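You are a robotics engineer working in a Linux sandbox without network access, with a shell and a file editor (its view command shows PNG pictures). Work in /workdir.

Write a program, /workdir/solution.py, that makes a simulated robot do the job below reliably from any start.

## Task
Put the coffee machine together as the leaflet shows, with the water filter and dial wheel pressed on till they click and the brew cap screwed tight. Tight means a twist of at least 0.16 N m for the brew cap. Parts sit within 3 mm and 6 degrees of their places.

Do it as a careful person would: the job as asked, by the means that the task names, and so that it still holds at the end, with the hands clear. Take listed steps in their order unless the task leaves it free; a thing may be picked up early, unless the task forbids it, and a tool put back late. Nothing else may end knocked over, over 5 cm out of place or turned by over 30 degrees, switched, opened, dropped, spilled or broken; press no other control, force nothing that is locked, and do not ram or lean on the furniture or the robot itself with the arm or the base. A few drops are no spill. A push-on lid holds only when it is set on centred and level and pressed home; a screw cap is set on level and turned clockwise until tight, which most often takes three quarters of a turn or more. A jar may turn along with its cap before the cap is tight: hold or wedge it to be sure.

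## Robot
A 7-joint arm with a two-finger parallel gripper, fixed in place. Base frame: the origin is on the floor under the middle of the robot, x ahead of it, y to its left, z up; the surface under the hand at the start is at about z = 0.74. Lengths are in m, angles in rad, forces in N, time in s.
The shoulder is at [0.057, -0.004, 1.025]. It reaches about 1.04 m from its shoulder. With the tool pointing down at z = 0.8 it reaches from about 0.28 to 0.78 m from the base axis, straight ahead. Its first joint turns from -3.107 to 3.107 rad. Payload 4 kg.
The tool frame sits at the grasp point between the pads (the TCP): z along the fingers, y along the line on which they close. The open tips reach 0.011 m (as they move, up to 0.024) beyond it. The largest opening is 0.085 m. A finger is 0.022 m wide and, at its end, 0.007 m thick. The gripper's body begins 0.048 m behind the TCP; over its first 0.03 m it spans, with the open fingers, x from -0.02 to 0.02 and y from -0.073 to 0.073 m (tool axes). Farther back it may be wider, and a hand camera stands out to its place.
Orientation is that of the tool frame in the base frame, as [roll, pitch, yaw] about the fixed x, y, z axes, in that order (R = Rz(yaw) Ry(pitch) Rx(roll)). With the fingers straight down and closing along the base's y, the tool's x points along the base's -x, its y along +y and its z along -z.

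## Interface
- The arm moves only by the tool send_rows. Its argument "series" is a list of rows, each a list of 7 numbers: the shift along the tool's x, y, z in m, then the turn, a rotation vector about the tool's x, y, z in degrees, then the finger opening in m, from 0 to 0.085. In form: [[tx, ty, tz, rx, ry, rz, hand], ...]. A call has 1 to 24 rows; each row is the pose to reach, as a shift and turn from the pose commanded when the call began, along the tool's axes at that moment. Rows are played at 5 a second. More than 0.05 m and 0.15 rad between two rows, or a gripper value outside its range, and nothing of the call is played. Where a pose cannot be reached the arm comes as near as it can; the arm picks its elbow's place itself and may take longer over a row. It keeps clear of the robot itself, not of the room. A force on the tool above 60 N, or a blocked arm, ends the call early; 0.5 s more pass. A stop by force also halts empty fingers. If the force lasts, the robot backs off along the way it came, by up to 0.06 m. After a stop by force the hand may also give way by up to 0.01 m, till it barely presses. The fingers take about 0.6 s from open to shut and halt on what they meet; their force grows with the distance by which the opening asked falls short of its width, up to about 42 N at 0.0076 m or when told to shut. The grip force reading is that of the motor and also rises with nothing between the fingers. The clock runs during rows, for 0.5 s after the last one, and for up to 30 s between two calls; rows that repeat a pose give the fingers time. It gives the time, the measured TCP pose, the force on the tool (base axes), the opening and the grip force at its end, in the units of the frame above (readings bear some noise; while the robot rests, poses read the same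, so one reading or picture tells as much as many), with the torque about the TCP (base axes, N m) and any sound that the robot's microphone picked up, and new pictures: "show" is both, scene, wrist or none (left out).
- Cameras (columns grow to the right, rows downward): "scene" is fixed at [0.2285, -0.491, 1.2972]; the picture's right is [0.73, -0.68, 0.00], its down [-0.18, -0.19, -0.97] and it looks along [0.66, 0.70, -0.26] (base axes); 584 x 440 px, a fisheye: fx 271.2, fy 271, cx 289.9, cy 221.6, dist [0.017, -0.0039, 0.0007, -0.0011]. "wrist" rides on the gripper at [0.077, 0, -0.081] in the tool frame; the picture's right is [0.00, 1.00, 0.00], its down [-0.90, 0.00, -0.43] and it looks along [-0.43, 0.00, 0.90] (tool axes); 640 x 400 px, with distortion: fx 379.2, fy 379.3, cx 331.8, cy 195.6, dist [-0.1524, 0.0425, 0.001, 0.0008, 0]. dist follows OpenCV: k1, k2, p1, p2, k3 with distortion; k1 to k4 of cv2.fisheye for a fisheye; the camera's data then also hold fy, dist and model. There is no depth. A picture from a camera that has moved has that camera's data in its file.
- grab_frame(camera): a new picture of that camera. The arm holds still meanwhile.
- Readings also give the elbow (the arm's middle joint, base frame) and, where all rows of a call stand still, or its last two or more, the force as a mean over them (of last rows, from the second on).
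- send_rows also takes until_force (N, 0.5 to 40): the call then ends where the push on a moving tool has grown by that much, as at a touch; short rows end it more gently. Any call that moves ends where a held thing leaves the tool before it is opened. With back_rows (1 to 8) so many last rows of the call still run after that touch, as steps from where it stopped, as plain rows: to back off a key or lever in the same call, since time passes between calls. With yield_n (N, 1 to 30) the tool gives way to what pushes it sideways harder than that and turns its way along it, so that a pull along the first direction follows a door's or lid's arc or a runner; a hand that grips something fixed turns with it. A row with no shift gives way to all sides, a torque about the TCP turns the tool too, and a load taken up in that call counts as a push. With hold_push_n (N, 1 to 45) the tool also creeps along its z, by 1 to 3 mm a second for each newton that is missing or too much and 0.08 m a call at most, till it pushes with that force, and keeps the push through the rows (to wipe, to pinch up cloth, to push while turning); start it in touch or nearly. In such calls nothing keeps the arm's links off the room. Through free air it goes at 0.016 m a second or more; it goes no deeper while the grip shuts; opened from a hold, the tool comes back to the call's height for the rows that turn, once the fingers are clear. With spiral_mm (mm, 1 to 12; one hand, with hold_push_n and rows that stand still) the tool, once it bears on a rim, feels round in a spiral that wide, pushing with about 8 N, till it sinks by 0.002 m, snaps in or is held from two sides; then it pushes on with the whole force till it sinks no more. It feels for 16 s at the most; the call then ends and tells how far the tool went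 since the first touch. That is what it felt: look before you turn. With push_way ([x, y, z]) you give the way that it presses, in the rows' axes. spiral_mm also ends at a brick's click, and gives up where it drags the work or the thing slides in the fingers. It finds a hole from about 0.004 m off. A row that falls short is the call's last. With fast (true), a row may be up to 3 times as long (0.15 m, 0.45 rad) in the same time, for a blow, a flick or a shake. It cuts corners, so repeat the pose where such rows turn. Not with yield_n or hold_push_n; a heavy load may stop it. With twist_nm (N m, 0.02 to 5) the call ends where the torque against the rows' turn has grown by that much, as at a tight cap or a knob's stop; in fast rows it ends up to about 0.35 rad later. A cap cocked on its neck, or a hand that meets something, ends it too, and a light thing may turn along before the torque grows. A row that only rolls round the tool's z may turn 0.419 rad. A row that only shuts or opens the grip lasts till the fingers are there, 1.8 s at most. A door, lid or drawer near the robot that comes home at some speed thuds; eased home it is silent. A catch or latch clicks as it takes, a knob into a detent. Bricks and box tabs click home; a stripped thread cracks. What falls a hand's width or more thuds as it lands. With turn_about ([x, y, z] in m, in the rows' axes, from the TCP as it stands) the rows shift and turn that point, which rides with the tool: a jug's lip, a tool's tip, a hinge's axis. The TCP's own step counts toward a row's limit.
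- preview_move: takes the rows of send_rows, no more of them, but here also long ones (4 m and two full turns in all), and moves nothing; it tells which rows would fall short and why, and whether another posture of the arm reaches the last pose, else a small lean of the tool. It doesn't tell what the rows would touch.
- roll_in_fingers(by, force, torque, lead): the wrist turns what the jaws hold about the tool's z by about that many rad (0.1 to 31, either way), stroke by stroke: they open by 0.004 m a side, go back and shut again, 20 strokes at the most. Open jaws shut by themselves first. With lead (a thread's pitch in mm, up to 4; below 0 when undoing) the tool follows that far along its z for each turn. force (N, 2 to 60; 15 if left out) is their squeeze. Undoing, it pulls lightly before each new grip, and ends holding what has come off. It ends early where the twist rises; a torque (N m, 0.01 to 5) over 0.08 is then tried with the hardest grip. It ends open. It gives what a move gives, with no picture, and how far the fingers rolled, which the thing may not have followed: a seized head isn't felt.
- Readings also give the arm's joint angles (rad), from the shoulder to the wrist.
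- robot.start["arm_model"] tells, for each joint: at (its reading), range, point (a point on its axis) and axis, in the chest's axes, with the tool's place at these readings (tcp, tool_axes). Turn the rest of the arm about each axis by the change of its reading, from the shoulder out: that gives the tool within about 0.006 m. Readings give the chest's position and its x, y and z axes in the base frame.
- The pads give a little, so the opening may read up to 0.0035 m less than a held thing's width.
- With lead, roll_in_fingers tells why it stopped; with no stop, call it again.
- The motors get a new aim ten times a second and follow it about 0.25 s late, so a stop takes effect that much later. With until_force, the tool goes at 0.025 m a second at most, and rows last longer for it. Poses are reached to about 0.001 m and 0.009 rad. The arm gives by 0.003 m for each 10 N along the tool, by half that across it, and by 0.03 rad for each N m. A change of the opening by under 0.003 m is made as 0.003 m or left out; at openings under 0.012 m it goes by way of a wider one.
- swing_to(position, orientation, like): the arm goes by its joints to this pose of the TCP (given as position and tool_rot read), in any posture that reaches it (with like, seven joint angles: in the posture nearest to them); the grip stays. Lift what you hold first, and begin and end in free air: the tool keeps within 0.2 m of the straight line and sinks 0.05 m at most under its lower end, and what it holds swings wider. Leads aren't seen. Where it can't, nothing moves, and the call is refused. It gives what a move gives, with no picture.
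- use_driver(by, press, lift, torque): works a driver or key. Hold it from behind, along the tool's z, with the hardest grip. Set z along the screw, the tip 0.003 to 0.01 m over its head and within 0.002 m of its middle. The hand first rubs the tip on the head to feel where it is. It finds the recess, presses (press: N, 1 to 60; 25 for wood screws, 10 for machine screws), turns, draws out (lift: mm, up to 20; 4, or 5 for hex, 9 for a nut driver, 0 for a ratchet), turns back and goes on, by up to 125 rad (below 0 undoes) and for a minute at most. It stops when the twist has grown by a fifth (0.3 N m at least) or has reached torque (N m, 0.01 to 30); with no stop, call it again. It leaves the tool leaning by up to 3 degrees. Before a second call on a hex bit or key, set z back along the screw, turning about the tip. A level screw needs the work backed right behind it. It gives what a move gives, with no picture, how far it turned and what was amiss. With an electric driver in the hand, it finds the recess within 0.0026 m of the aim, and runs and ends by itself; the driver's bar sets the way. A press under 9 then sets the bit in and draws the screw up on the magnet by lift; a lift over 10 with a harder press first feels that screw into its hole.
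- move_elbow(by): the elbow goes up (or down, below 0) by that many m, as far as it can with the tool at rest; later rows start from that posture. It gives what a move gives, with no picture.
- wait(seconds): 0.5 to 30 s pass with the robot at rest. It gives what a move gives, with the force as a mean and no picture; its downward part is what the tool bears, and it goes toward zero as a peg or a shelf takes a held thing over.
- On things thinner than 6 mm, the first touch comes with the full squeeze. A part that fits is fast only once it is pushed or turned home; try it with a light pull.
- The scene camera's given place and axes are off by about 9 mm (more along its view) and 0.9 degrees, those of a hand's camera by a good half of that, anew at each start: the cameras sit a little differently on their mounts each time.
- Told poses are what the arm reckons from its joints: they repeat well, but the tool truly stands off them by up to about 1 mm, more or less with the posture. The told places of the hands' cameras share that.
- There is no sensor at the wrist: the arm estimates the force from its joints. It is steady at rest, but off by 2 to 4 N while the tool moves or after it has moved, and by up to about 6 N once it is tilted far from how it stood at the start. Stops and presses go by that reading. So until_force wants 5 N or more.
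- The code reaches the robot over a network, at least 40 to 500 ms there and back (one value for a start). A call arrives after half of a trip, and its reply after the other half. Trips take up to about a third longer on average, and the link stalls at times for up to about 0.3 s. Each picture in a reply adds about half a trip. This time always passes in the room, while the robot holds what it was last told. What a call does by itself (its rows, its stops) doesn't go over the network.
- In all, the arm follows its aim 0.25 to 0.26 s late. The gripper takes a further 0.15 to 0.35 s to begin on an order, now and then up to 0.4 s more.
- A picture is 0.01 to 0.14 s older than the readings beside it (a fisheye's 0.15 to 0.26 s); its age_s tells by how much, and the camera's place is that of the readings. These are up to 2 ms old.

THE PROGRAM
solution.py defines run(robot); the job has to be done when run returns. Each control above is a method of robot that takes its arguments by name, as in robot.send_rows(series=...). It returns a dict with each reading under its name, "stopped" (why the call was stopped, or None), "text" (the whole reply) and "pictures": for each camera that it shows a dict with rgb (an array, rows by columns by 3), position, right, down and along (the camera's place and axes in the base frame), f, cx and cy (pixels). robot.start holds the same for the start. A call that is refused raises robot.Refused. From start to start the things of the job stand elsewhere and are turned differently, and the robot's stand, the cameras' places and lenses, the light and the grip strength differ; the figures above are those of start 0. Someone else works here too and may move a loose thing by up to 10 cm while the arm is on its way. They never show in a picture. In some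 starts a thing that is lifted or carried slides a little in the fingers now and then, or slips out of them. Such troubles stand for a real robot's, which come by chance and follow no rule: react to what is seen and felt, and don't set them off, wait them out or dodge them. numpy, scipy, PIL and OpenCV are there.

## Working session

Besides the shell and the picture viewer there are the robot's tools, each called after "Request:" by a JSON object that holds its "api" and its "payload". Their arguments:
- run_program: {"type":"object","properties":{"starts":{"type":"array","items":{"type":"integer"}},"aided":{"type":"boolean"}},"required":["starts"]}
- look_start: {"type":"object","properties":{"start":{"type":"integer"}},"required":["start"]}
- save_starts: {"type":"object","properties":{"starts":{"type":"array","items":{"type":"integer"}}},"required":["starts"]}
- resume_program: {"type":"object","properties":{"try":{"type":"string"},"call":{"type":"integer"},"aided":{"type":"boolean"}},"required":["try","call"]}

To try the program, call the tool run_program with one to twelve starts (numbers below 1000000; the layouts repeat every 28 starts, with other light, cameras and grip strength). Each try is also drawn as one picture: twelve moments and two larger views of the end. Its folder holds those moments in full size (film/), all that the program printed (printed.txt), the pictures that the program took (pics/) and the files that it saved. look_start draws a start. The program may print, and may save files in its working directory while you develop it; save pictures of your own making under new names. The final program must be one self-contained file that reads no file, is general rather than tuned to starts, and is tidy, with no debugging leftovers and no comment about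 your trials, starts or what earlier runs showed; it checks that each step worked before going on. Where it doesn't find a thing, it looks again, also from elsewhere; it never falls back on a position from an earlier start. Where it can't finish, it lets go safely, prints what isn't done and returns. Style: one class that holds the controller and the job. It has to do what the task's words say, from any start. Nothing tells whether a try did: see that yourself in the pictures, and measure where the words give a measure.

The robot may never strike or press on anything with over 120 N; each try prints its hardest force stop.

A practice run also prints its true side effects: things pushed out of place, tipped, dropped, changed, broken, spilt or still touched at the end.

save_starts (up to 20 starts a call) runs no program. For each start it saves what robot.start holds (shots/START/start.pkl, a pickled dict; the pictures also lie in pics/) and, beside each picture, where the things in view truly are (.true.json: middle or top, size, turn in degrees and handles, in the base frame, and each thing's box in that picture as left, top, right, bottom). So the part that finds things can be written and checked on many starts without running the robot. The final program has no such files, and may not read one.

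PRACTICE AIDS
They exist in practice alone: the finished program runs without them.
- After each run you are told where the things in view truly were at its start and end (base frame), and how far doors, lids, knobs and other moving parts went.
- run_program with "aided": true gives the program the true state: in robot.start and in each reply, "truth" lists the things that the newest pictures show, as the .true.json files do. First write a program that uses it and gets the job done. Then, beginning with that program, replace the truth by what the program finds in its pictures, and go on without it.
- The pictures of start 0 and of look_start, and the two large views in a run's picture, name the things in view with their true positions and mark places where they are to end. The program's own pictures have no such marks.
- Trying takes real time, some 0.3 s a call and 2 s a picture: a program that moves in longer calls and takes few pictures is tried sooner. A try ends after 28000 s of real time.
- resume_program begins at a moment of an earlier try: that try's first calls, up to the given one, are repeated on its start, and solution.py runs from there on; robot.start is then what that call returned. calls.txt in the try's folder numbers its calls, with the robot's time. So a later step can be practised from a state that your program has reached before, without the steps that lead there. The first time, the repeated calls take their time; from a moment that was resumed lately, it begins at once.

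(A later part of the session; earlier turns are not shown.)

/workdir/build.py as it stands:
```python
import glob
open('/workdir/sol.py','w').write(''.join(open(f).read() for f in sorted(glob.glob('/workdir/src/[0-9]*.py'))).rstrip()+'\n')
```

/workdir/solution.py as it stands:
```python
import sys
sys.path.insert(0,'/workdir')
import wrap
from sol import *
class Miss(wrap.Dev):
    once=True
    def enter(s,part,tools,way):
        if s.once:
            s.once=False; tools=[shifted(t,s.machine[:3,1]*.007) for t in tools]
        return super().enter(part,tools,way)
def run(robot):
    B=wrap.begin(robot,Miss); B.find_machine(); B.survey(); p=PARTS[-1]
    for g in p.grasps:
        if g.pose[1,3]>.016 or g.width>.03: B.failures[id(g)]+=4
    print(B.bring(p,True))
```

```bash
cd /workdir; for d in $(ls -d runs/* | tail -4); do echo "== $d"; cut -c1-170 $d/log.txt | grep -v "road n\|machine\|STATE\|survey"; done
```

```text
== runs/046_start733
  43    96 located coffee spout [587 -358 740] up0 err[-0.4 -0.8 0.0] yaw0.4 tilt0 e0.74 c0.97
  43    96 plan w24 lean-0 at[0 12 23] g1.0 s0.0 t0.6 1s
  54   112 picked width 24.0 force 31.0
  58   120   load same [0.1 -0.3] t-0.1 e0.72>0.72 err[-0.7 0.2 0.3] yaw0.1 tilt0
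  63   127   > send_rows stopped=stopped in row 6: the force on the tool changed by as much a {} F [0.4, -0.2, -0.4] at [0.4334, -0.0367, 0.9224]
  63   127   advance short 17.0 off [0.5 -0.7 17.0] F [0.4 -0.2 -0.4]
  64   144   > send_rows stopped=None {'the tool went since the first touch': [-0.0006, -0.0006, -0.0004]} F [0.5, -0.7, 7.6] at [0.4331, -0.0367, 0.9221]
  65   145   press 9 {'spiral_mm': 4} moved [-1.2 0.5 -0.2] F [0.0 -0.4 3.1] fast False
  66   147   > send_rows stopped=stopped in row 4: the force on the tool changed by as much a {} F [-0.4, -0.3, 0.4] at [0.432, -0.036, 0.9212]
  66   147   advance short 15.8 off [-0.2 0.2 15.8] F [-0.4 -0.3 0.4]
  68   149   load same [0.6 -0.3] t2.4 e0.61>0.69 err[0.6 -0.1 0.5] yaw0.3 tilt2
  73   157   advance short 0.8 off [-0.2 0.4 0.8] F [-0.7 -0.3 4.2]
  74   157   load same [-0.1 0.0] t-0.1 e0.64>0.64 err[0.5 -0.4 0.5] yaw-0.3 tilt0
  74   157   letgo at [-0.6 0.8 1.5][0.1 0.4 -0.5] F [-0.7 -0.3 4.2]
  78   163   check coffee spout [-0.1 0.0 0.9] [2.1 0.6 0.1] e0.66 c0.80 n218 calls2 True TRUE c[-52 -34 134] exp[-52 -33 134] ft[116 153] yaw0 tilt4
  78   163 DONE coffee spout TRUE c[-52 -34 134] exp[-52 -33 134] ft[116 153] yaw0 tilt4
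== runs/046_start777
  42    97 located coffee spout [605 31 740] up0 err[1.1 -0.5 0.0] yaw-0.9 tilt0 e0.76 c0.75
  42    97 plan w24 lean20 at[0 -12 23] g1.8 s1.7 t1.8 8s
  55   126 picked width 24.1 force 28.8
  61   142   load same [0.1 0.0] t0.1 e0.56>0.56 err[-0.2 -0.3 -0.7] yaw-0.3 tilt0
  64   148   advance short 1.2 off [-0.7 0.2 1.2] F [-0.9 2.1 7.0]
  65   148   load SLID [-4.2 -4.6] t-17.5 e0.15>0.62 err[1.5 0.2 -1.8] yaw-0.4 tilt18
  67   151   load SLID [0.0 -0.6] t-0.5 e0.64>0.63 err[1.3 -0.3 -1.7] yaw-0.3 tilt17
  67   151 !! TROUBLE it has slid in the fingers in insert < bring < bring
  73   168   load SLID [0.6 -1.3] t-0.3 e0.68>0.65 err[0.1 0.7 -1.9] yaw0.2 tilt0
  77   175   advance short 1.2 off [-0.2 -0.4 1.2] F [-0.7 0.4 5.1]
  77   175   letgo at [284.7 100.9 -119.7][0.3 -0.2 90.5] F [-0.7 0.4 5.1]
  88   195 located coffee spout [516 -221 740] up0 err[0.9 -0.1 0.0] yaw-0.1 tilt0 e0.75 c0.97
  88   195 plan w24 lean-0 at[0 12 23] g1.0 s0.0 t0.6 1s
 101   225 picked width 24.1 force 29.5
 106   235   load same [0.3 -0.6] t-0.1 e0.73>0.72 err[0.5 0.4 -0.0] yaw0.7 tilt1
 111   244   advance short 0.6 off [-0.6 0.1 0.6] F [0.7 -0.8 3.6]
 112   244   load same [-0.4 -0.1] t-0.9 e0.63>0.61 err[1.0 -0.3 0.3] yaw0.7 tilt0
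 112   244   letgo at [0.3 -0.6 1.3][0.0 -0.2 0.0] F [0.7 -0.8 3.6]
 116   251   check coffee spout [-0.0 -0.5 0.3] [1.4 -0.8 -0.1] e0.73 c0.80 n221 calls2 True TRUE c[-52 -33 134] exp[-52 -33 134] ft[116 153] yaw0 tilt4
 116   251 DONE coffee spout TRUE c[-52 -33 134] exp[-52 -33 134] ft[116 153] yaw0 tilt4
== runs/046_start806
  42   105 located coffee spout [636 -23 740] up0 err[-0.1 -0.4 0.0] yaw-0.4 tilt0 e0.70 c0.95
  42   105 plan w24 lean5 at[0 -13 11] g1.2 s0.3 t0.2 1s
  52   128 picked width 24.0 force 29.9
  56   135   load same [0.1 -0.2] t0.0 e0.69>0.69 err[-0.1 -0.5 0.6] yaw-0.4 tilt1
  68   158 REMEASURED [-8.3 -67.5 0.0][0.0 0.0 7.4]
  73   172   load same [-0.0 -0.0] t0.0 e0.60>0.60 err[0.0 0.2 0.0] yaw-0.1 tilt1
  74   176   > send_rows stopped=stopped in row 14: the force on the tool changed by as much  {} F [-0.7, -1.4, -0.1] at [0.6205, -0.0062, 0.7755]
  74   176   advance short 3.2 off [0.5 0.1 3.2] F [-0.7 -1.4 -0.1]
  74   176   letgo at [88.2 269.9 -117.8][0.3 -0.1 79.1] F [-0.7 -1.4 -0.1]
  85   212 located coffee spout [620 5 740] up0 err[-0.6 0.0 0.0] yaw0.5 tilt0 e0.71 c0.94
  85   212 plan w24 lean10 at[0 -13 15] g1.3 s0.2 t0.4 1s
  96   227 picked width 24.0 force 30.2
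 100   234   load same [0.2 -0.4] t0.1 e0.65>0.65 err[0.3 -0.2 0.1] yaw0.1 tilt0
 105   242   advance short 0.1 off [-1.2 -0.4 0.1] F [-2.2 -2.2 5.9]
 106   242   load SLID [0.5 -1.4] t9.5 e0.06>0.37 err[0.3 -0.4 -6.5] yaw0.2 tilt20
 108   245   load SLID [-1.0 -7.9] t12.1 e0.30>0.50 err[0.6 0.3 2.1] yaw0.1 tilt20
 108   245 !! TROUBLE it has slid in the fingers in insert < bring < bring
 112   254   load SLID [-0.1 1.0] t-1.1 e0.52>0.57 err[-0.1 1.1 0.9] yaw-0.0 tilt1
 114   258   > send_rows stopped=stopped in row 13: the force on the tool changed by as much  {} F [0.5, -2.0, 0.8] at [0.6203, -0.0005, 0.7733]
 114   258   advance short 3.7 off [0.3 -0.9 3.7] F [0.5 -2.0 0.8]
 114   258   letgo at [88.9 269.5 -117.3][0.3 0.2 79.5] F [0.5 -2.0 0.8]
 125   294 located coffee spout [620 2 740] up0 err[0.1 -0.9 0.0] yaw0.4 tilt0 e0.71 c0.93
 125   294 plan w24 lean5 at[0 12 23] g1.0 s0.0 t0.9 1s
 136   310 picked width 24.0 force 29.6
 140   317   load same [0.3 -0.4] t0.1 e0.66>0.67 err[-1.4 -0.6 0.2] yaw0.0 tilt0
 142   320   > send_rows stopped=stopped in row 6: the force on the tool changed by as much a {} F [-1.8, -2.1, 2.2] at [0.3524, 0.0427, 0.9208]
 142   320   advance short 15.0 off [-1.6 0.2 15.0] F [-1.8 -2.1 2.2]
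 143   327   > send_rows stopped=stopped in row 8: it sank and bears again, or is held from t {'the tool went since the first touch': [-0.002, -0.0002, -0.0141]} F [1.6, 
 144   328   press 9 {'spiral_mm': 4} moved [-2.0 -0.4 -12.0] F [0.9 -1.1 0.8] fast False
 145   329   advance short 1.0 off [0.2 0.3 1.0] F [-1.6 -2.3 7.5]
 146   329   load same [0.3 -0.4] t0.1 e0.66>0.67 err[-2.0 0.1 0.0] yaw0.4 tilt1
 146   329   letgo at [0.1 -1.7 1.0][0.8 0.4 0.5] F [-1.6 -2.3 7.5]
 150   334   check coffee spout [0.3 -0.0 1.1] [2.0 -0.6 -0.0] e0.72 c0.79 n213 calls2 True TRUE c[-51 -34 134] exp[-52 -33 134] ft[116 153] yaw0 tilt4
 150   334 DONE coffee spout TRUE c[-51 -34 134] exp[-52 -33 134] ft[116 153] yaw0 tilt4
== runs/046_start881
  47   102 located coffee spout [799 229 740] up0 err[1.1 0.3 0.0] yaw-0.1 tilt0 e0.76 c0.97
  47   102 plan w78 lean-10 at[0 0 23] g2.1 s0.9 t1.0 9s
  57   126 picked width 78.1 force 29.1
  61   134   load same [1.2 -1.4] t0.4 e0.71>0.74 err[2.4 -1.8 -0.9] yaw0.0 tilt0
  63   138   > send_rows stopped=stopped in row 7: the force on the tool changed by as much a {} F [-1.0, 0.9, 0.9] at [0.4929, 0.2474, 0.9108]
  63   138   advance short 15.1 off [0.0 0.1 15.1] F [-1.0 0.9 0.9]
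  64   150   > send_rows stopped=stopped in row 8: it sank and bears again, or is held from t {'the tool went since the first touch': [0.0067, 0.003, -0.0158]} F [1.3, 0.
  65   151   press 9 {'spiral_mm': 4} moved [6.8 3.2 -14.2] F [1.1 0.8 -2.0] fast False
  66   152   advance short -0.8 off [0.0 0.0 -0.8] F [0.4 0.9 0.2]
  67   152   load same [1.0 -1.3] t0.2 e0.68>0.73 err[3.0 -1.6 -0.7] yaw0.2 tilt1
  67   152   letgo at [-2.8 -0.5 0.3][0.3 -0.4 0.2] F [0.4 0.9 0.2]
  75   181   check coffee spout [-0.0 -0.6 1.4] [3.7 -0.3 -0.2] e0.73 c0.74 n678 calls6 True TRUE c[-52 -34 134] exp[-52 -33 134] ft[116 153] yaw0 tilt4
  75   181 DONE coffee spout TRUE c[-52 -34 134] exp[-52 -33 134] ft[116 153] yaw0 tilt4
```

```bash
cd /workdir; cp -r src src_v13; python3 build.py; cp sol.py solution.py; cp sol.py solution_v13.py; wc solution.py; grep -n '.\{121,\}' sol.py | head; diff solution_v12.py solution_v13.py
```

```text
 1749 11882 96660 solution.py
1279c1279
<         held = self.held
---
>         held, pads = self.held, UP * (fingertip(self.width) - 8 * MM)
1280a1281,1285
>         if moved.edge < 0.25:  # a push off its middle may have swung it far round between the pads
>             poses = [nudged(held.seen, np.array([0, 0, 0, 0, tilt * DEG, 0]), pads) for tilt in range(-60, 61, 15)]
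>             swung = max((self.see_load(view, pose, SLIDE) for pose in poses), key=lambda found: found.edge)
>             if swung.edge > moved.edge + 0.26:
>                 moved = swung
1283c1288
<         change, pads = held.pose @ inverse(held.taken), UP * (fingertip(self.width) - 8 * MM)
---
>         change = held.pose @ inverse(held.taken)
```

Request:
{"api": "run_program", "payload": {"starts": [1029,1012,1041,1070,1099,1128,1157,1186,1215,1244]}}

```text
start 1029: the program ran to its end; ended at 1067 s after 482 calls; force stops 0; side effects: none; picture: runs/047_start1029/film.png
truly, at the start (base frame, m): coffee machine middle [0.447, 0.013, 0.811], turned -90.0 degrees; capsule bin middle [0.262, 0.039, 0.762], turned 16.0 degrees; drip cup middle [0.57, 0.323, 0.756], turned 41.0 degrees; drip grid middle [0.398, 0.389, 0.747], turned 31.0 degrees; water tank middle [0.681, -0.21, 0.797], turned -176.0 degrees; tank lid middle [0.356, -0.193, 0.752], turned -7.0 degrees; brew chamber middle [0.391, 0.277, 0.764], turned -81.0 degrees; coffee capsule middle [0.498, 0.54, 0.755], turned 121.0 degrees; coffee spout middle [0.604, 0.032, 0.756], turned 21.0 degrees; water filter middle [0.63, -0.104, 0.758], turned -63.0 degrees; brew cap middle [0.288, 0.335, 0.766], turned 44.0 degrees; dial wheel middle [0.674, -0.359, 0.749], turned -6.0 degrees
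truly, at the end (base frame, m): coffee machine middle [0.447, 0.013, 0.811], turned -90.0 degrees; capsule bin middle [0.456, 0.065, 0.79], turned -90.0 degrees; drip cup middle [0.38, 0.065, 0.763], turned -90.0 degrees; drip grid middle [0.38, 0.065, 0.78], turned 90.0 degrees; water tank middle [0.519, -0.046, 0.804], turned 90.0 degrees; tank lid middle [0.519, -0.046, 0.868], turned -90.0 degrees; coffee spout middle [0.413, 0.065, 0.874], turned -90.0 degrees; water filter middle [0.519, -0.046, 0.801], turned -179.0 degrees; brew cap middle [0.517, 0.065, 0.901], turned 39.0 degrees; dial wheel middle [0.391, -0.05, 0.78], turned -113.0 degrees; leaflet middle [0.768, 0.27, 0.873], turned -87.0 degrees
coffee spout: it has slid in the fingers
The coffee machine is put together.

start 1012: the program ran to its end; ended at 983 s after 453 calls; force stops 0; side effects: none; picture: runs/047_start1012/film.png
truly, at the start (base frame, m): coffee machine middle [0.428, 0.417, 0.811], turned 45.0 degrees; capsule bin middle [0.139, 0.412, 0.762], turned -84.0 degrees; drip cup middle [0.289, 0.658, 0.756], turned -170.0 degrees; drip grid middle [0.096, 0.758, 0.747], turned 78.0 degrees; water tank middle [0.725, 0.426, 0.797], turned 109.0 degrees; tank lid middle [0.454, 0.187, 0.752], turned -39.0 degrees; brew chamber middle [0.192, 0.537, 0.764], turned 135.0 degrees; coffee capsule middle [0.047, 0.647, 0.755], turned 72.0 degrees; coffee spout middle [0.555, 0.278, 0.756], turned 179.0 degrees; water filter middle [0.626, 0.224, 0.758], turned 171.0 degrees; brew cap middle [0.041, 0.508, 0.766], turned -162.0 degrees; dial wheel middle [0.673, 0.119, 0.749], turned 0.0 degrees
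truly, at the end (base frame, m): coffee machine middle [0.428, 0.418, 0.811], turned 45.0 degrees; drip cup middle [0.44, 0.333, 0.763], turned -134.0 degrees; drip grid middle [0.439, 0.333, 0.78], turned -134.0 degrees; water tank middle [0.418, 0.51, 0.804], turned -135.0 degrees; tank lid middle [0.418, 0.51, 0.868], turned 45.0 degrees; coffee spout middle [0.416, 0.357, 0.874], turned 45.0 degrees; water filter middle [0.418, 0.51, 0.801], turned -42.0 degrees; brew cap middle [0.342, 0.43, 0.901], turned 111.0 degrees; dial wheel middle [0.512, 0.423, 0.78], turned 165.0 degrees
The coffee machine is put together.

start 1041: the program ran to its end; ended at 1027 s after 447 calls; force stops 0; side effects: none; picture: runs/047_start1041/film.png
truly, at the start (base frame, m): coffee machine middle [0.447, -0.087, 0.811], turned -90.0 degrees; capsule bin middle [0.313, 0.179, 0.762], turned 59.0 degrees; drip cup middle [0.443, 0.098, 0.756], turned 27.0 degrees; drip grid middle [0.387, 0.352, 0.747], turned 93.0 degrees; water tank middle [0.343, -0.296, 0.797], turned 41.0 degrees; tank lid middle [0.416, -0.477, 0.752], turned -117.0 degrees; brew chamber middle [0.441, 0.223, 0.764], turned -179.0 degrees; coffee capsule middle [0.571, 0.259, 0.755], turned -133.0 degrees; coffee spout middle [0.587, -0.357, 0.756], turned -68.0 degrees; water filter middle [0.557, -0.261, 0.758], turned 44.0 degrees; brew cap middle [0.586, 0.159, 0.766], turned -22.0 degrees; dial wheel middle [0.307, -0.383, 0.749], turned -29.0 degrees
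truly, at the end (base frame, m): coffee machine middle [0.447, -0.087, 0.811], turned -90.0 degrees; capsule bin middle [0.456, -0.035, 0.79], turned -90.0 degrees; drip cup middle [0.379, -0.035, 0.763], turned 90.0 degrees; drip grid middle [0.379, -0.036, 0.78], turned -90.0 degrees; water tank middle [0.518, -0.147, 0.804], turned -90.0 degrees; tank lid middle [0.518, -0.147, 0.868], turned 90.0 degrees; coffee spout middle [0.414, -0.035, 0.874], turned -90.0 degrees; water filter middle [0.518, -0.147, 0.801], turned -2.0 degrees; brew cap middle [0.517, -0.035, 0.901], turned 98.0 degrees; dial wheel middle [0.391, -0.15, 0.78], turned 150.0 degrees
tank lid: the fingers missed it
The coffee machine is put together.

start 1070: the program ran to its end; ended at 1506 s after 663 calls; force stops 0; side effects: none; picture: runs/047_start1070/film.png
truly, at the start (base frame, m): coffee machine middle [0.693, -0.17, 0.811], turned -22.0 degrees; capsule bin middle [0.358, 0.227, 0.762], turned 136.0 degrees; drip cup middle [0.603, 0.138, 0.756], turned -121.0 degrees; drip grid middle [0.354, 0.349, 0.747], turned -115.0 degrees; water tank middle [0.396, -0.378, 0.797], turned 118.0 degrees; tank lid middle [0.438, -0.496, 0.752], turned -43.0 degrees; brew chamber middle [0.475, 0.009, 0.764], turned -3.0 degrees; coffee capsule middle [0.356, 0.055, 0.755], turned 159.0 degrees; coffee spout middle [0.442, -0.058, 0.756], turned 116.0 degrees; water filter middle [0.558, -0.437, 0.758], turned -102.0 degrees; brew cap middle [0.482, 0.131, 0.766], turned -72.0 degrees; dial wheel middle [0.463, -0.154, 0.749], turned 75.0 degrees
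truly, at the end (base frame, m): coffee machine middle [0.693, -0.17, 0.811], turned -23.0 degrees; drip grid middle [0.62, -0.212, 0.78], turned 158.0 degrees; water tank middle [0.774, -0.125, 0.804], turned 157.0 degrees; tank lid middle [0.774, -0.125, 0.868], turned -23.0 degrees; coffee spout middle [0.632, -0.181, 0.874], turned -23.0 degrees; water filter middle [0.774, -0.125, 0.801], turned -91.0 degrees; brew cap middle [0.671, -0.086, 0.901], turned 27.0 degrees; dial wheel middle [0.729, -0.246, 0.78], turned -36.0 degrees
drip cup: it is no longer where it was
water tank: it has slid in the fingers
water filter: it slipped out of the fingers
water filter: it slipped out of the fingers
tank lid: it slipped out of the fingers
The coffee machine is put together.

start 1099: the program ran to its end; ended at 934 s after 477 calls; force stops 0; side effects: none; picture: runs/047_start1099/film.png
truly, at the start (base frame, m): coffee machine middle [0.4, 0.4, 0.811], turned -35.0 degrees; capsule bin middle [0.071, 0.603, 0.762], turned 89.0 degrees; drip cup middle [0.212, 0.493, 0.756], turned -143.0 degrees; drip grid middle [0.311, 0.625, 0.747], turned -58.0 degrees; water tank middle [0.697, 0.129, 0.797], turned -10.0 degrees; tank lid middle [0.523, 0.053, 0.752], turned -124.0 degrees; brew chamber middle [0.015, 0.745, 0.764], turned -124.0 degrees; coffee capsule middle [0.136, 0.436, 0.755], turned 168.0 degrees; coffee spout middle [0.458, 0.192, 0.756], turned -53.0 degrees; water filter middle [0.619, 0.298, 0.758], turned -171.0 degrees; brew cap middle [0.168, 0.798, 0.766], turned 126.0 degrees; dial wheel middle [0.28, 0.247, 0.749], turned 76.0 degrees
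truly, at the end (base frame, m): coffee machine middle [0.4, 0.4, 0.811], turned -35.0 degrees; drip cup middle [0.318, 0.375, 0.763], turned -35.0 degrees; drip grid middle [0.319, 0.375, 0.78], turned 145.0 degrees; water tank middle [0.489, 0.426, 0.804], turned -35.0 degrees; tank lid middle [0.489, 0.425, 0.868], turned 145.0 degrees; coffee spout middle [0.338, 0.402, 0.874], turned -35.0 degrees; water filter middle [0.489, 0.426, 0.801], turned -128.0 degrees; brew cap middle [0.397, 0.487, 0.901], turned -40.0 degrees; dial wheel middle [0.42, 0.318, 0.78], turned -168.0 degrees; leaflet middle [0.486, 0.788, 0.873], turned -43.0 degrees
brew chamber: it is no longer where it was
The coffee machine is put together.

start 1128: the program ran to its end; ended at 852 s after 409 calls; force stops 0; side effects: none; picture: runs/047_start1128/film.png
truly, at the start (base frame, m): coffee machine middle [0.535, 0.138, 0.811], turned 10.0 degrees; capsule bin middle [0.316, 0.38, 0.762], turned -151.0 degrees; drip cup middle [0.339, 0.19, 0.756], turned -42.0 degrees; drip grid middle [0.416, 0.38, 0.747], turned -170.0 degrees; water tank middle [0.296, -0.02, 0.797], turned 18.0 degrees; tank lid middle [0.534, -0.071, 0.752], turned 27.0 degrees; brew chamber middle [0.605, 0.491, 0.764], turned 77.0 degrees; coffee capsule middle [0.359, 0.469, 0.755], turned -54.0 degrees; coffee spout middle [0.654, -0.049, 0.756], turned -127.0 degrees; water filter middle [0.527, -0.2, 0.758], turned -120.0 degrees; brew cap middle [0.556, 0.348, 0.766], turned -132.0 degrees; dial wheel middle [0.368, -0.136, 0.749], turned 11.0 degrees
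truly, at the end (base frame, m): coffee machine middle [0.535, 0.138, 0.811], turned 10.0 degrees; drip grid middle [0.494, 0.063, 0.78], turned -170.0 degrees; water tank middle [0.582, 0.219, 0.804], turned -170.0 degrees; tank lid middle [0.582, 0.219, 0.868], turned 10.0 degrees; coffee spout middle [0.489, 0.097, 0.874], turned 10.0 degrees; water filter middle [0.582, 0.219, 0.801], turned 100.0 degrees; brew cap middle [0.472, 0.199, 0.901], turned 59.0 degrees; dial wheel middle [0.606, 0.094, 0.78], turned -35.0 degrees; leaflet middle [0.796, 0.29, 0.873], turned -87.0 degrees
The coffee machine is put together.

start 1157: the program ran to its end; ended at 968 s after 477 calls; force stops 0; side effects: none; picture: runs/047_start1157/film.png
truly, at the start (base frame, m): coffee machine middle [0.536, 0.051, 0.811], turned -97.0 degrees; capsule bin middle [0.424, 0.442, 0.762], turned 126.0 degrees; drip cup middle [0.378, 0.253, 0.756], turned 153.0 degrees; drip grid middle [0.548, 0.322, 0.747], turned -20.0 degrees; water tank middle [0.689, -0.173, 0.797], turned -114.0 degrees; tank lid middle [0.499, -0.188, 0.752], turned -71.0 degrees; brew chamber middle [0.329, 0.404, 0.764], turned -178.0 degrees; coffee capsule middle [0.585, 0.231, 0.755], turned 142.0 degrees; coffee spout middle [0.33, -0.155, 0.756], turned 146.0 degrees; water filter middle [0.622, -0.301, 0.758], turned -161.0 degrees; brew cap middle [0.543, 0.485, 0.766], turned 77.0 degrees; dial wheel middle [0.468, -0.311, 0.749], turned 179.0 degrees
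truly, at the end (base frame, m): coffee machine middle [0.537, 0.051, 0.811], turned -97.0 degrees; capsule bin middle [0.552, 0.101, 0.79], turned -97.0 degrees; drip cup middle [0.476, 0.111, 0.763], turned -97.0 degrees; drip grid middle [0.476, 0.11, 0.78], turned 82.0 degrees; water tank middle [0.6, -0.017, 0.804], turned -98.0 degrees; tank lid middle [0.6, -0.017, 0.868], turned -98.0 degrees; coffee spout middle [0.51, 0.106, 0.874], turned -97.0 degrees; water filter middle [0.6, -0.017, 0.801], turned -10.0 degrees; brew cap middle [0.613, 0.093, 0.901], turned -63.0 degrees; dial wheel middle [0.473, -0.004, 0.78], turned 171.0 degrees; leaflet middle [0.764, 0.42, 0.873], turned -79.0 degrees
drip cup: it would not go in
The coffee machine is put together.

start 1186: the program ran to its end; ended at 1259 s after 621 calls; force stops 0; side effects: none; picture: runs/047_start1186/film.png
truly, at the start (base frame, m): coffee machine middle [0.379, 0.365, 0.811], turned -46.0 degrees; capsule bin middle [0.356, 0.631, 0.762], turned -73.0 degrees; drip cup middle [0.239, 0.58, 0.756], turned -171.0 degrees; drip grid middle [0.457, 0.556, 0.747], turned 162.0 degrees; water tank middle [0.603, 0.428, 0.797], turned 69.0 degrees; tank lid middle [0.537, 0.259, 0.752], turned 162.0 degrees; brew chamber middle [0.006, 0.754, 0.764], turned -40.0 degrees; coffee capsule middle [0.128, 0.713, 0.755], turned 135.0 degrees; coffee spout middle [0.726, 0.182, 0.756], turned -16.0 degrees; water filter middle [0.622, 0.176, 0.758], turned -140.0 degrees; brew cap middle [0.186, 0.472, 0.766], turned -122.0 degrees; dial wheel middle [0.536, 0.132, 0.749], turned -122.0 degrees
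truly, at the end (base frame, m): coffee machine middle [0.379, 0.365, 0.811], turned -46.0 degrees; capsule bin middle [0.35, 0.408, 0.79], turned -46.0 degrees; drip cup middle [0.295, 0.357, 0.763], turned -46.0 degrees; drip grid middle [0.295, 0.356, 0.78], turned 134.0 degrees; water tank middle [0.471, 0.372, 0.804], turned 134.0 degrees; tank lid middle [0.471, 0.371, 0.868], turned -47.0 degrees; coffee spout middle [0.319, 0.38, 0.874], turned -46.0 degrees; water filter middle [0.471, 0.372, 0.801], turned -136.0 degrees; brew cap middle [0.394, 0.451, 0.901], turned -63.0 degrees; dial wheel middle [0.382, 0.281, 0.78], turned -66.0 degrees
capsule bin: it has slid in the fingers
drip cup: it has slid in the fingers
drip grid: it slipped out of the fingers
drip grid: it slipped out of the fingers
dial wheel: it is no longer where it was
brew cap: it has slid in the fingers
The coffee machine is put together.

start 1215: the program ran to its end; ended at 1936 s after 789 calls; force stops 0; side effects: none; picture: runs/047_start1215/film.png
truly, at the start (base frame, m): coffee machine middle [0.422, -0.006, 0.811], turned -94.0 degrees; capsule bin middle [0.633, 0.151, 0.762], turned -5.0 degrees; drip cup middle [0.295, 0.16, 0.756], turned -96.0 degrees; drip grid middle [0.343, 0.256, 0.747], turned 16.0 degrees; water tank middle [0.571, -0.392, 0.797], turned 148.0 degrees; tank lid middle [0.381, -0.429, 0.752], turned 127.0 degrees; brew chamber middle [0.624, 0.428, 0.764], turned -22.0 degrees; coffee capsule middle [0.26, 0.033, 0.755], turned -136.0 degrees; coffee spout middle [0.621, -0.107, 0.756], turned 145.0 degrees; water filter middle [0.684, -0.206, 0.758], turned -25.0 degrees; brew cap middle [0.512, 0.165, 0.766], turned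 -105.0 degrees; dial wheel middle [0.342, -0.277, 0.749], turned 60.0 degrees
truly, at the end (base frame, m): coffee machine middle [0.422, -0.006, 0.811], turned -94.0 degrees; capsule bin middle [0.434, 0.045, 0.79], turned -94.0 degrees; drip cup middle [0.358, 0.05, 0.763], turned 86.0 degrees; drip grid middle [0.358, 0.05, 0.78], turned -94.0 degrees; water tank middle [0.49, -0.07, 0.804], turned -94.0 degrees; tank lid middle [0.49, -0.07, 0.868], turned 86.0 degrees; coffee spout middle [0.392, 0.048, 0.874], turned -94.0 degrees; water filter middle [0.49, -0.07, 0.801], turned 7.0 degrees; brew cap middle [0.495, 0.041, 0.901], turned 59.0 degrees; dial wheel middle [0.362, -0.066, 0.78], turned 161.0 degrees
drip cup: it would not go in
drip cup: it slipped out of the fingers
drip cup: it has slid in the fingers
drip cup: it is no longer where it was
drip grid: it slipped out of the fingers
water tank: it has slid in the fingers
brew chamber: it has slid in the fingers
coffee spout: it slipped out of the fingers
coffee spout: it slipped out of the fingers
The coffee machine is put together.

start 1244: the program ran to its end; ended at 1662 s after 695 calls; force stops 0; side effects: none; picture: runs/047_start1244/film.png
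truly, at the start (base frame, m): coffee machine middle [0.479, 0.367, 0.811], turned -145.0 degrees; capsule bin middle [0.004, 0.613, 0.762], turned -114.0 degrees; drip cup middle [0.41, 0.622, 0.756], turned 150.0 degrees; drip grid middle [0.112, 0.67, 0.747], turned -100.0 degrees; water tank middle [0.634, 0.116, 0.797], turned -168.0 degrees; tank lid middle [0.739, 0.368, 0.752], turned 122.0 degrees; brew chamber middle [0.248, 0.737, 0.764], turned 36.0 degrees; coffee capsule middle [0.235, 0.433, 0.755], turned -178.0 degrees; coffee spout middle [0.29, 0.262, 0.756], turned -13.0 degrees; water filter middle [0.661, 0.233, 0.758], turned 138.0 degrees; brew cap middle [0.248, 0.618, 0.766], turned -69.0 degrees; dial wheel middle [0.482, 0.108, 0.749], turned -61.0 degrees
truly, at the end (base frame, m): coffee machine middle [0.479, 0.367, 0.811], turned -145.0 degrees; drip cup middle [0.483, 0.452, 0.763], turned 35.0 degrees; drip grid middle [0.483, 0.452, 0.78], turned -145.0 degrees; water tank middle [0.472, 0.275, 0.804], turned -145.0 degrees; tank lid middle [0.472, 0.275, 0.868], turned 34.0 degrees; coffee spout middle [0.503, 0.424, 0.874], turned -145.0 degrees; water filter middle [0.472, 0.275, 0.801], turned -68.0 degrees; brew cap middle [0.562, 0.339, 0.901], turned 103.0 degrees; dial wheel middle [0.396, 0.377, 0.78], turned -151.0 degrees; leaflet middle [0.472, 0.813, 0.873], turned -48.0 degrees
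capsule bin: it has slid in the fingers
capsule bin: it slipped out of the fingers
drip grid: the fingers missed it
dial wheel: it has slid in the fingers
dial wheel: it slipped out of the fingers
tank lid: it has slid in the fingers
tank lid: it slipped out of the fingers
The coffee machine is put together.
```

```bash
cd /workdir; cat fin2.py; cat hid.py; ls runs/047_start1029 runs/047_start1029/film
```

```text
import sys,re,numpy as np
from sol import *
P={p.name:p for p in PARTS}
for l in sys.stdin:
    if not l.strip(): continue
    k,rest=l.split('|',1)
    T={n.strip():(np.array(eval(c)),float(y)) for n,c,y in re.findall(r'([a-z ]+) middle (\[[^\]]*\]), turned (\S+)',rest)}
    c,y=T.pop('coffee machine'); M=frame((*c[:2],TABLE))@spin(y*DEG); out=[]; worst=0; wy=0
    for n,(c,yy) in T.items():
        if n not in P: continue
        p=P[n]; e=(apply(inverse(M),c)-apply(p.seat,p.middle))*1e3
        ya=(yy-y-np.degrees(np.arctan2(p.seat[1,0],p.seat[0,0])))
        ya=(ya+180/p.turns)%(360/p.turns)-180/p.turns if p.turns else 0
        out.append('%s %.1f/%.0f'%(n.split()[1],norm(e),ya))
    print(k,'; '.join(out))
"""pictures of the seats that are hidden at the end; args: run-prefix start:x:y:yaw ..."""
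import sys,glob,json,re
from sol import *
P={p.name:p for p in PARTS}
def crop(f,point,half):
    j=json.load(open(f.replace('.png','.json'))); im=cv2.imread(f)
    v=Bag(dist=j['dist'],focal=np.array([j['f'],j['fy']]),centre=np.array([j['cx'],j['cy']]))
    q=apply(inverse(camera_pose(j)),point)
    if q[2]<.08: return None
    u=project(v,q)
    if not(30<u[0]<610 and 30<u[1]<370): return None
    r=half/q[2]*j['f']; s=90/r
    return cv2.warpAffine(im,np.float32([[s,0,90-s*u[0]],[0,s,90-s*u[1]]]),(180,180),flags=cv2.INTER_CUBIC),norm(q),np.array(j['position'])
cols=[]
for a in sys.argv[2:]:
    k,x,y,yaw=a.split(':'); d=f'runs/{sys.argv[1]}_start{k}'; M=frame((float(x)*MM,float(y)*MM,TABLE))@spin(float(yaw)*DEG)
    fs=sorted(glob.glob(d+'/pics/*_wrist.png'),key=lambda f:int(f.split('/')[-1].split('_')[0]))
    top=apply(M,np.array([-52.4,70.1,160])*MM); C=[(f,crop(f,top,.04)) for f in fs]; C=[(f,c) for f,c in C if c and c[1]<.3]
    def share(im,name):
        c=np.log(im[55:125,55:125,::-1].astype(np.float32)+6)@OPPONENTS
        return ((c[...,1]>.2)&(c[...,2]<.1)&(c[...,0]>2.8)&(im[55:125,55:125,0]>im[55:125,55:125,1]*1.2)).mean() if name=='p' else (c[...,2]>.75).mean()*((c[...,1]<.5).mean())
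    cap=[i for i,(f,c) in enumerate(C) if share(c[0],'p')>.25]
    a=C[cap[-1]][1][0] if cap else np.zeros((180,180,3),np.uint8)
    ch=[i for i,(f,c) in enumerate(C) if share(c[0],'g')>.3 and share(c[0],'p')<.03]
    b=C[ch[-1]][1][0] if ch else np.zeros((180,180,3),np.uint8)
    front=apply(M@P['capsule bin'].seat,np.array([0,-40,25])*MM); B=[crop(f,front,.05) for f in fs[len(fs)//3:]]
    B=[c for c in B if c]; out=-M[:3,1]
    c=max(B,key=lambda c:unit(c[2]-front)@out-c[1])[0]
    col=np.vstack([b,a,c]); cv2.putText(col,k,(3,16),0,.55,(0,255,0),2); cols.append(col)
cv2.imwrite('a.png',np.hstack(cols))
runs/047_start1029:
calls.txt
film
film.png
pics
printed.txt
solution.py

runs/047_start1029/film:
00_0s.png
01_44s.png
02_71s.png
03_132s.png
04_170s.png
05_244s.png
06_312s.png
07_438s.png
08_544s.png
09_748s.png
10_917s.png
11_1067s.png
```

```bash
cd /workdir; python3 fin2.py <<E
1029|coffee machine middle [0.447, 0.013, 0.811], turned -90.0 degrees; capsule bin middle [0.456, 0.065, 0.79], turned -90.0 degrees; drip cup middle [0.38, 0.065, 0.763], turned -90.0 degrees; drip grid middle [0.38, 0.065, 0.78], turned 90.0 degrees; water tank middle [0.519, -0.046, 0.804], turned 90.0 degrees; tank lid middle [0.519, -0.046, 0.868], turned -90.0 degrees; coffee spout middle [0.413, 0.065, 0.874], turned -90.0 degrees; water filter middle [0.519, -0.046, 0.801], turned -179.0 degrees; brew cap middle [0.517, 0.065, 0.901], turned 39.0 degrees; dial wheel middle [0.391, -0.05, 0.78], turned -113.0 degrees; leaflet middle [0.768, 0.27, 0.873], turned -87.0 degrees
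1012|coffee machine middle [0.428, 0.418, 0.811], turned 45.0 degrees; drip cup middle [0.44, 0.333, 0.763], turned -134.0 degrees; drip grid middle [0.439, 0.333, 0.78], turned -134.0 degrees; water tank middle [0.418, 0.51, 0.804], turned -135.0 degrees; tank lid middle [0.418, 0.51, 0.868], turned 45.0 degrees; coffee spout middle [0.416, 0.357, 0.874], turned 45.0 degrees; water filter middle [0.418, 0.51, 0.801], turned -42.0 degrees; brew cap middle [0.342, 0.43, 0.901], turned 111.0 degrees; dial wheel middle [0.512, 0.423, 0.78], turned 165.0 degrees
1041|coffee machine middle [0.447, -0.087, 0.811], turned -90.0 degrees; capsule bin middle [0.456, -0.035, 0.79], turned -90.0 degrees; drip cup middle [0.379, -0.035, 0.763], turned 90.0 degrees; drip grid middle [0.379, -0.036, 0.78], turned -90.0 degrees; water tank middle [0.518, -0.147, 0.804], turned -90.0 degrees; tank lid middle [0.518, -0.147, 0.868], turned 90.0 degrees; coffee spout middle [0.414, -0.035, 0.874], turned -90.0 degrees; water filter middle [0.518, -0.147, 0.801], turned -2.0 degrees; brew cap middle [0.517, -0.035, 0.901], turned 98.0 degrees; dial wheel middle [0.391, -0.15, 0.78], turned 150.0 degrees
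1070|coffee machine middle [0.693, -0.17, 0.811], turned -23.0 degrees; drip grid middle [0.62, -0.212, 0.78], turned 158.0 degrees; water tank middle [0.774, -0.125, 0.804], turned 157.0 degrees; tank lid middle [0.774, -0.125, 0.868], turned -23.0 degrees; coffee spout middle [0.632, -0.181, 0.874], turned -23.0 degrees; water filter middle [0.774, -0.125, 0.801], turned -91.0 degrees; brew cap middle [0.671, -0.086, 0.901], turned 27.0 degrees; dial wheel middle [0.729, -0.246, 0.78], turned -36.0 degrees
1099|coffee machine middle [0.4, 0.4, 0.811], turned -35.0 degrees; drip cup middle [0.318, 0.375, 0.763], turned -35.0 degrees; drip grid middle [0.319, 0.375, 0.78], turned 145.0 degrees; water tank middle [0.489, 0.426, 0.804], turned -35.0 degrees; tank lid middle [0.489, 0.425, 0.868], turned 145.0 degrees; coffee spout middle [0.338, 0.402, 0.874], turned -35.0 degrees; water filter middle [0.489, 0.426, 0.801], turned -128.0 degrees; brew cap middle [0.397, 0.487, 0.901], turned -40.0 degrees; dial wheel middle [0.42, 0.318, 0.78], turned -168.0 degrees; leaflet middle [0.486, 0.788, 0.873], turned -43.0 degrees
1128|coffee machine middle [0.535, 0.138, 0.811], turned 10.0 degrees; drip grid middle [0.494, 0.063, 0.78], turned -170.0 degrees; water tank middle [0.582, 0.219, 0.804], turned -170.0 degrees; tank lid middle [0.582, 0.219, 0.868], turned 10.0 degrees; coffee spout middle [0.489, 0.097, 0.874], turned 10.0 degrees; water filter middle [0.582, 0.219, 0.801], turned 100.0 degrees; brew cap middle [0.472, 0.199, 0.901], turned 59.0 degrees; dial wheel middle [0.606, 0.094, 0.78], turned -35.0 degrees; leaflet middle [0.796, 0.29, 0.873], turned -87.0 degrees
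1157|coffee machine middle [0.537, 0.051, 0.811], turned -97.0 degrees; capsule bin middle [0.552, 0.101, 0.79], turned -97.0 degrees; drip cup middle [0.476, 0.111, 0.763], turned -97.0 degrees; drip grid middle [0.476, 0.11, 0.78], turned 82.0 degrees; water tank middle [0.6, -0.017, 0.804], turned -98.0 degrees; tank lid middle [0.6, -0.017, 0.868], turned -98.0 degrees; coffee spout middle [0.51, 0.106, 0.874], turned -97.0 degrees; water filter middle [0.6, -0.017, 0.801], turned -10.0 degrees; brew cap middle [0.613, 0.093, 0.901], turned -63.0 degrees; dial wheel middle [0.473, -0.004, 0.78], turned 171.0 degrees; leaflet middle [0.764, 0.42, 0.873], turned -79.0 degrees
1186|coffee machine middle [0.379, 0.365, 0.811], turned -46.0 degrees; capsule bin middle [0.35, 0.408, 0.79], turned -46.0 degrees; drip cup middle [0.295, 0.357, 0.763], turned -46.0 degrees; drip grid middle [0.295, 0.356, 0.78], turned 134.0 degrees; water tank middle [0.471, 0.372, 0.804], turned 134.0 degrees; tank lid middle [0.471, 0.371, 0.868], turned -47.0 degrees; coffee spout middle [0.319, 0.38, 0.874], turned -46.0 degrees; water filter middle [0.471, 0.372, 0.801], turned -136.0 degrees; brew cap middle [0.394, 0.451, 0.901], turned -63.0 degrees; dial wheel middle [0.382, 0.281, 0.78], turned -66.0 degrees
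1215|coffee machine middle [0.422, -0.006, 0.811], turned -94.0 degrees; capsule bin middle [0.434, 0.045, 0.79], turned -94.0 degrees; drip cup middle [0.358, 0.05, 0.763], turned 86.0 degrees; drip grid middle [0.358, 0.05, 0.78], turned -94.0 degrees; water tank middle [0.49, -0.07, 0.804], turned -94.0 degrees; tank lid middle [0.49, -0.07, 0.868], turned 86.0 degrees; coffee spout middle [0.392, 0.048, 0.874], turned -94.0 degrees; water filter middle [0.49, -0.07, 0.801], turned 7.0 degrees; brew cap middle [0.495, 0.041, 0.901], turned 59.0 degrees; dial wheel middle [0.362, -0.066, 0.78], turned 161.0 degrees
1244|coffee machine middle [0.479, 0.367, 0.811], turned -145.0 degrees; drip cup middle [0.483, 0.452, 0.763], turned 35.0 degrees; drip grid middle [0.483, 0.452, 0.78], turned -145.0 degrees; water tank middle [0.472, 0.275, 0.804], turned -145.0 degrees; tank lid middle [0.472, 0.275, 0.868], turned 34.0 degrees; coffee spout middle [0.503, 0.424, 0.874], turned -145.0 degrees; water filter middle [0.472, 0.275, 0.801], turned -68.0 degrees; brew cap middle [0.562, 0.339, 0.901], turned 103.0 degrees; dial wheel middle [0.396, 0.377, 0.78], turned -151.0 degrees; leaflet middle [0.472, 0.813, 0.873], turned -48.0 degrees
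E
python3 hid.py 047 1029:447:13:-90 1012:428:418:45 1041:447:-87:-90 1070:693:-170:-23 1099:400:400:-35 1128:535:138:10 1157:537:51:-97 1186:379:365:-46 1215:422:-6:-94 1244:479:367:-145
```

```text
1029 bin 0.5/0; cup 0.6/0; grid 0.7/0; tank 0.6/0; lid 0.6/0; spout 1.0/0; filter 0.7/0; cap 0.4/0; wheel 0.6/0
1012 cup 1.4/1; grid 0.7/1; tank 1.2/0; lid 1.2/0; spout 1.8/0; filter 1.2/0; cap 0.8/0; wheel 0.7/0
1041 bin 0.5/0; cup 0.7/0; grid 1.6/0; tank 1.5/0; lid 1.5/0; spout 0.3/0; filter 1.6/0; cap 0.4/0; wheel 0.6/0
1070 grid 1.7/1; tank 2.4/0; lid 2.4/0; spout 1.1/0; filter 2.4/0; cap 1.5/0; wheel 0.6/0
1099 cup 0.5/0; grid 0.8/0; tank 1.2/0; lid 0.9/0; spout 1.0/0; filter 1.3/0; cap 0.6/0; wheel 0.9/0
1128 grid 1.3/0; tank 1.5/0; lid 1.5/0; spout 0.6/0; filter 1.6/0; cap 1.3/0; wheel 1.0/0
1157 bin 1.1/0; cup 0.5/0; grid 1.4/-1; tank 1.6/-1; lid 1.6/-1; spout 1.1/0; filter 1.6/0; cap 1.5/0; wheel 0.9/0
1186 bin 1.4/0; cup 1.4/0; grid 1.0/0; tank 1.1/0; lid 1.9/-1; spout 0.3/0; filter 1.2/0; cap 1.0/0; wheel 0.6/0
1215 bin 1.1/0; cup 1.1/0; grid 1.2/0; tank 0.7/0; lid 0.7/0; spout 0.9/0; filter 0.8/0; cap 0.7/0; wheel 1.4/0
1244 cup 0.4/0; grid 0.6/0; tank 1.0/0; lid 1.0/-1; spout 0.1/0; filter 1.1/0; cap 0.6/0; wheel 1.0/0
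```

View /workdir/a.png

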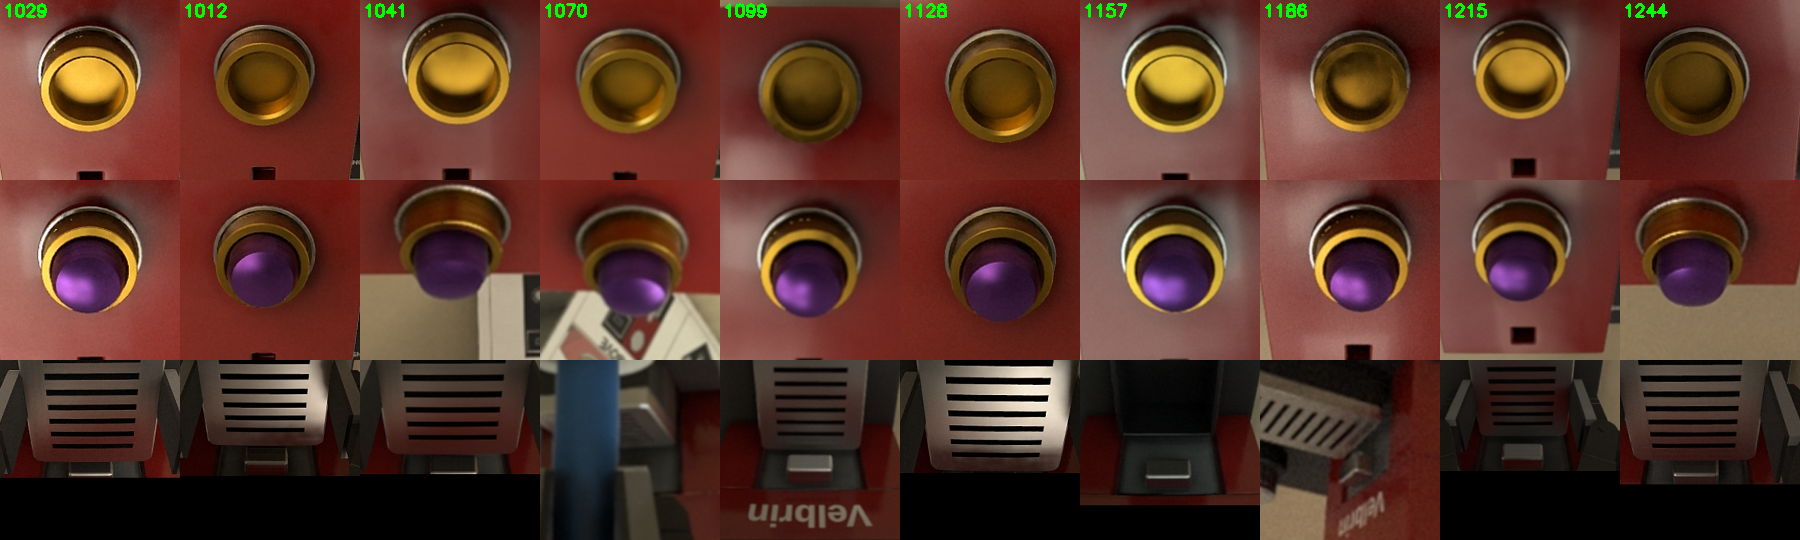

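```bash
cd /workdir; head -5 runs/047_start1070/calls.txt | cut -c1-250; for k in 1029 1012 1041 1070 1099 1128 1157 1186 1215 1244; do echo "$k clicks: $(grep -ci click runs/047_start$k/calls.txt) twist: $(grep -ci 'twist\|roll_in' runs/047_start$k/calls.txt)"; done; grep -n -i 'click\|twist' solution.py | cut -c1-170; cmp solution.py runs/047_start1029/solution.py && echo same
```

```text
1 13.0 s swing_to
2 13.1 s grab_frame
3 14.9 s send_rows
4 15.0 s grab_frame
5 16.8 s send_rows
1029 clicks: 0 twist: 2
1012 clicks: 0 twist: 2
1041 clicks: 0 twist: 2
1070 clicks: 0 twist: 2
1099 clicks: 0 twist: 2
1128 clicks: 0 twist: 2
1157 clicks: 0 twist: 2
1186 clicks: 0 twist: 2
1215 clicks: 0 twist: 2
1244 clicks: 0 twist: 2
294:         seat=(62.9, -56.3, 30), way=down(30, 15, 0), turns=0, finish="click", grips=[((0, 0, 8), "x", 32.2, 0)]),
303:         seat=(59, 72, 11), way=down(127, 14, 0), turns=0, finish="click",
757:        self.fast = False  # the part in work has clicked or is tight
778:        self.fast |= any(sound in reply.get("heard", "") for sound in ("snap", "click"))
1503:            self.lost, self.fast = found.pose, part.finish == "click" and self.is_in_seat(part, found.pose)
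1568:        allowed = {"click": 4, "screw": 10, "push": 10}.get(part.finish, 2.2) * MM
1599:        if part.finish == "click":
1600:            self.click_home(26)
1604:    def click_home(self, most):
1605:        """Press ever harder until it clicks."""
1611:        """Press a part home with shut fingers on its top. Returns whether it clicked."""
1618:        self.click_home(38)
1650:            self.fast = "twist" in str(reply["stopped"]) and abs(reply["fingers rolled"]) < 0.3
1675:        if part.finish == "click":
same
```

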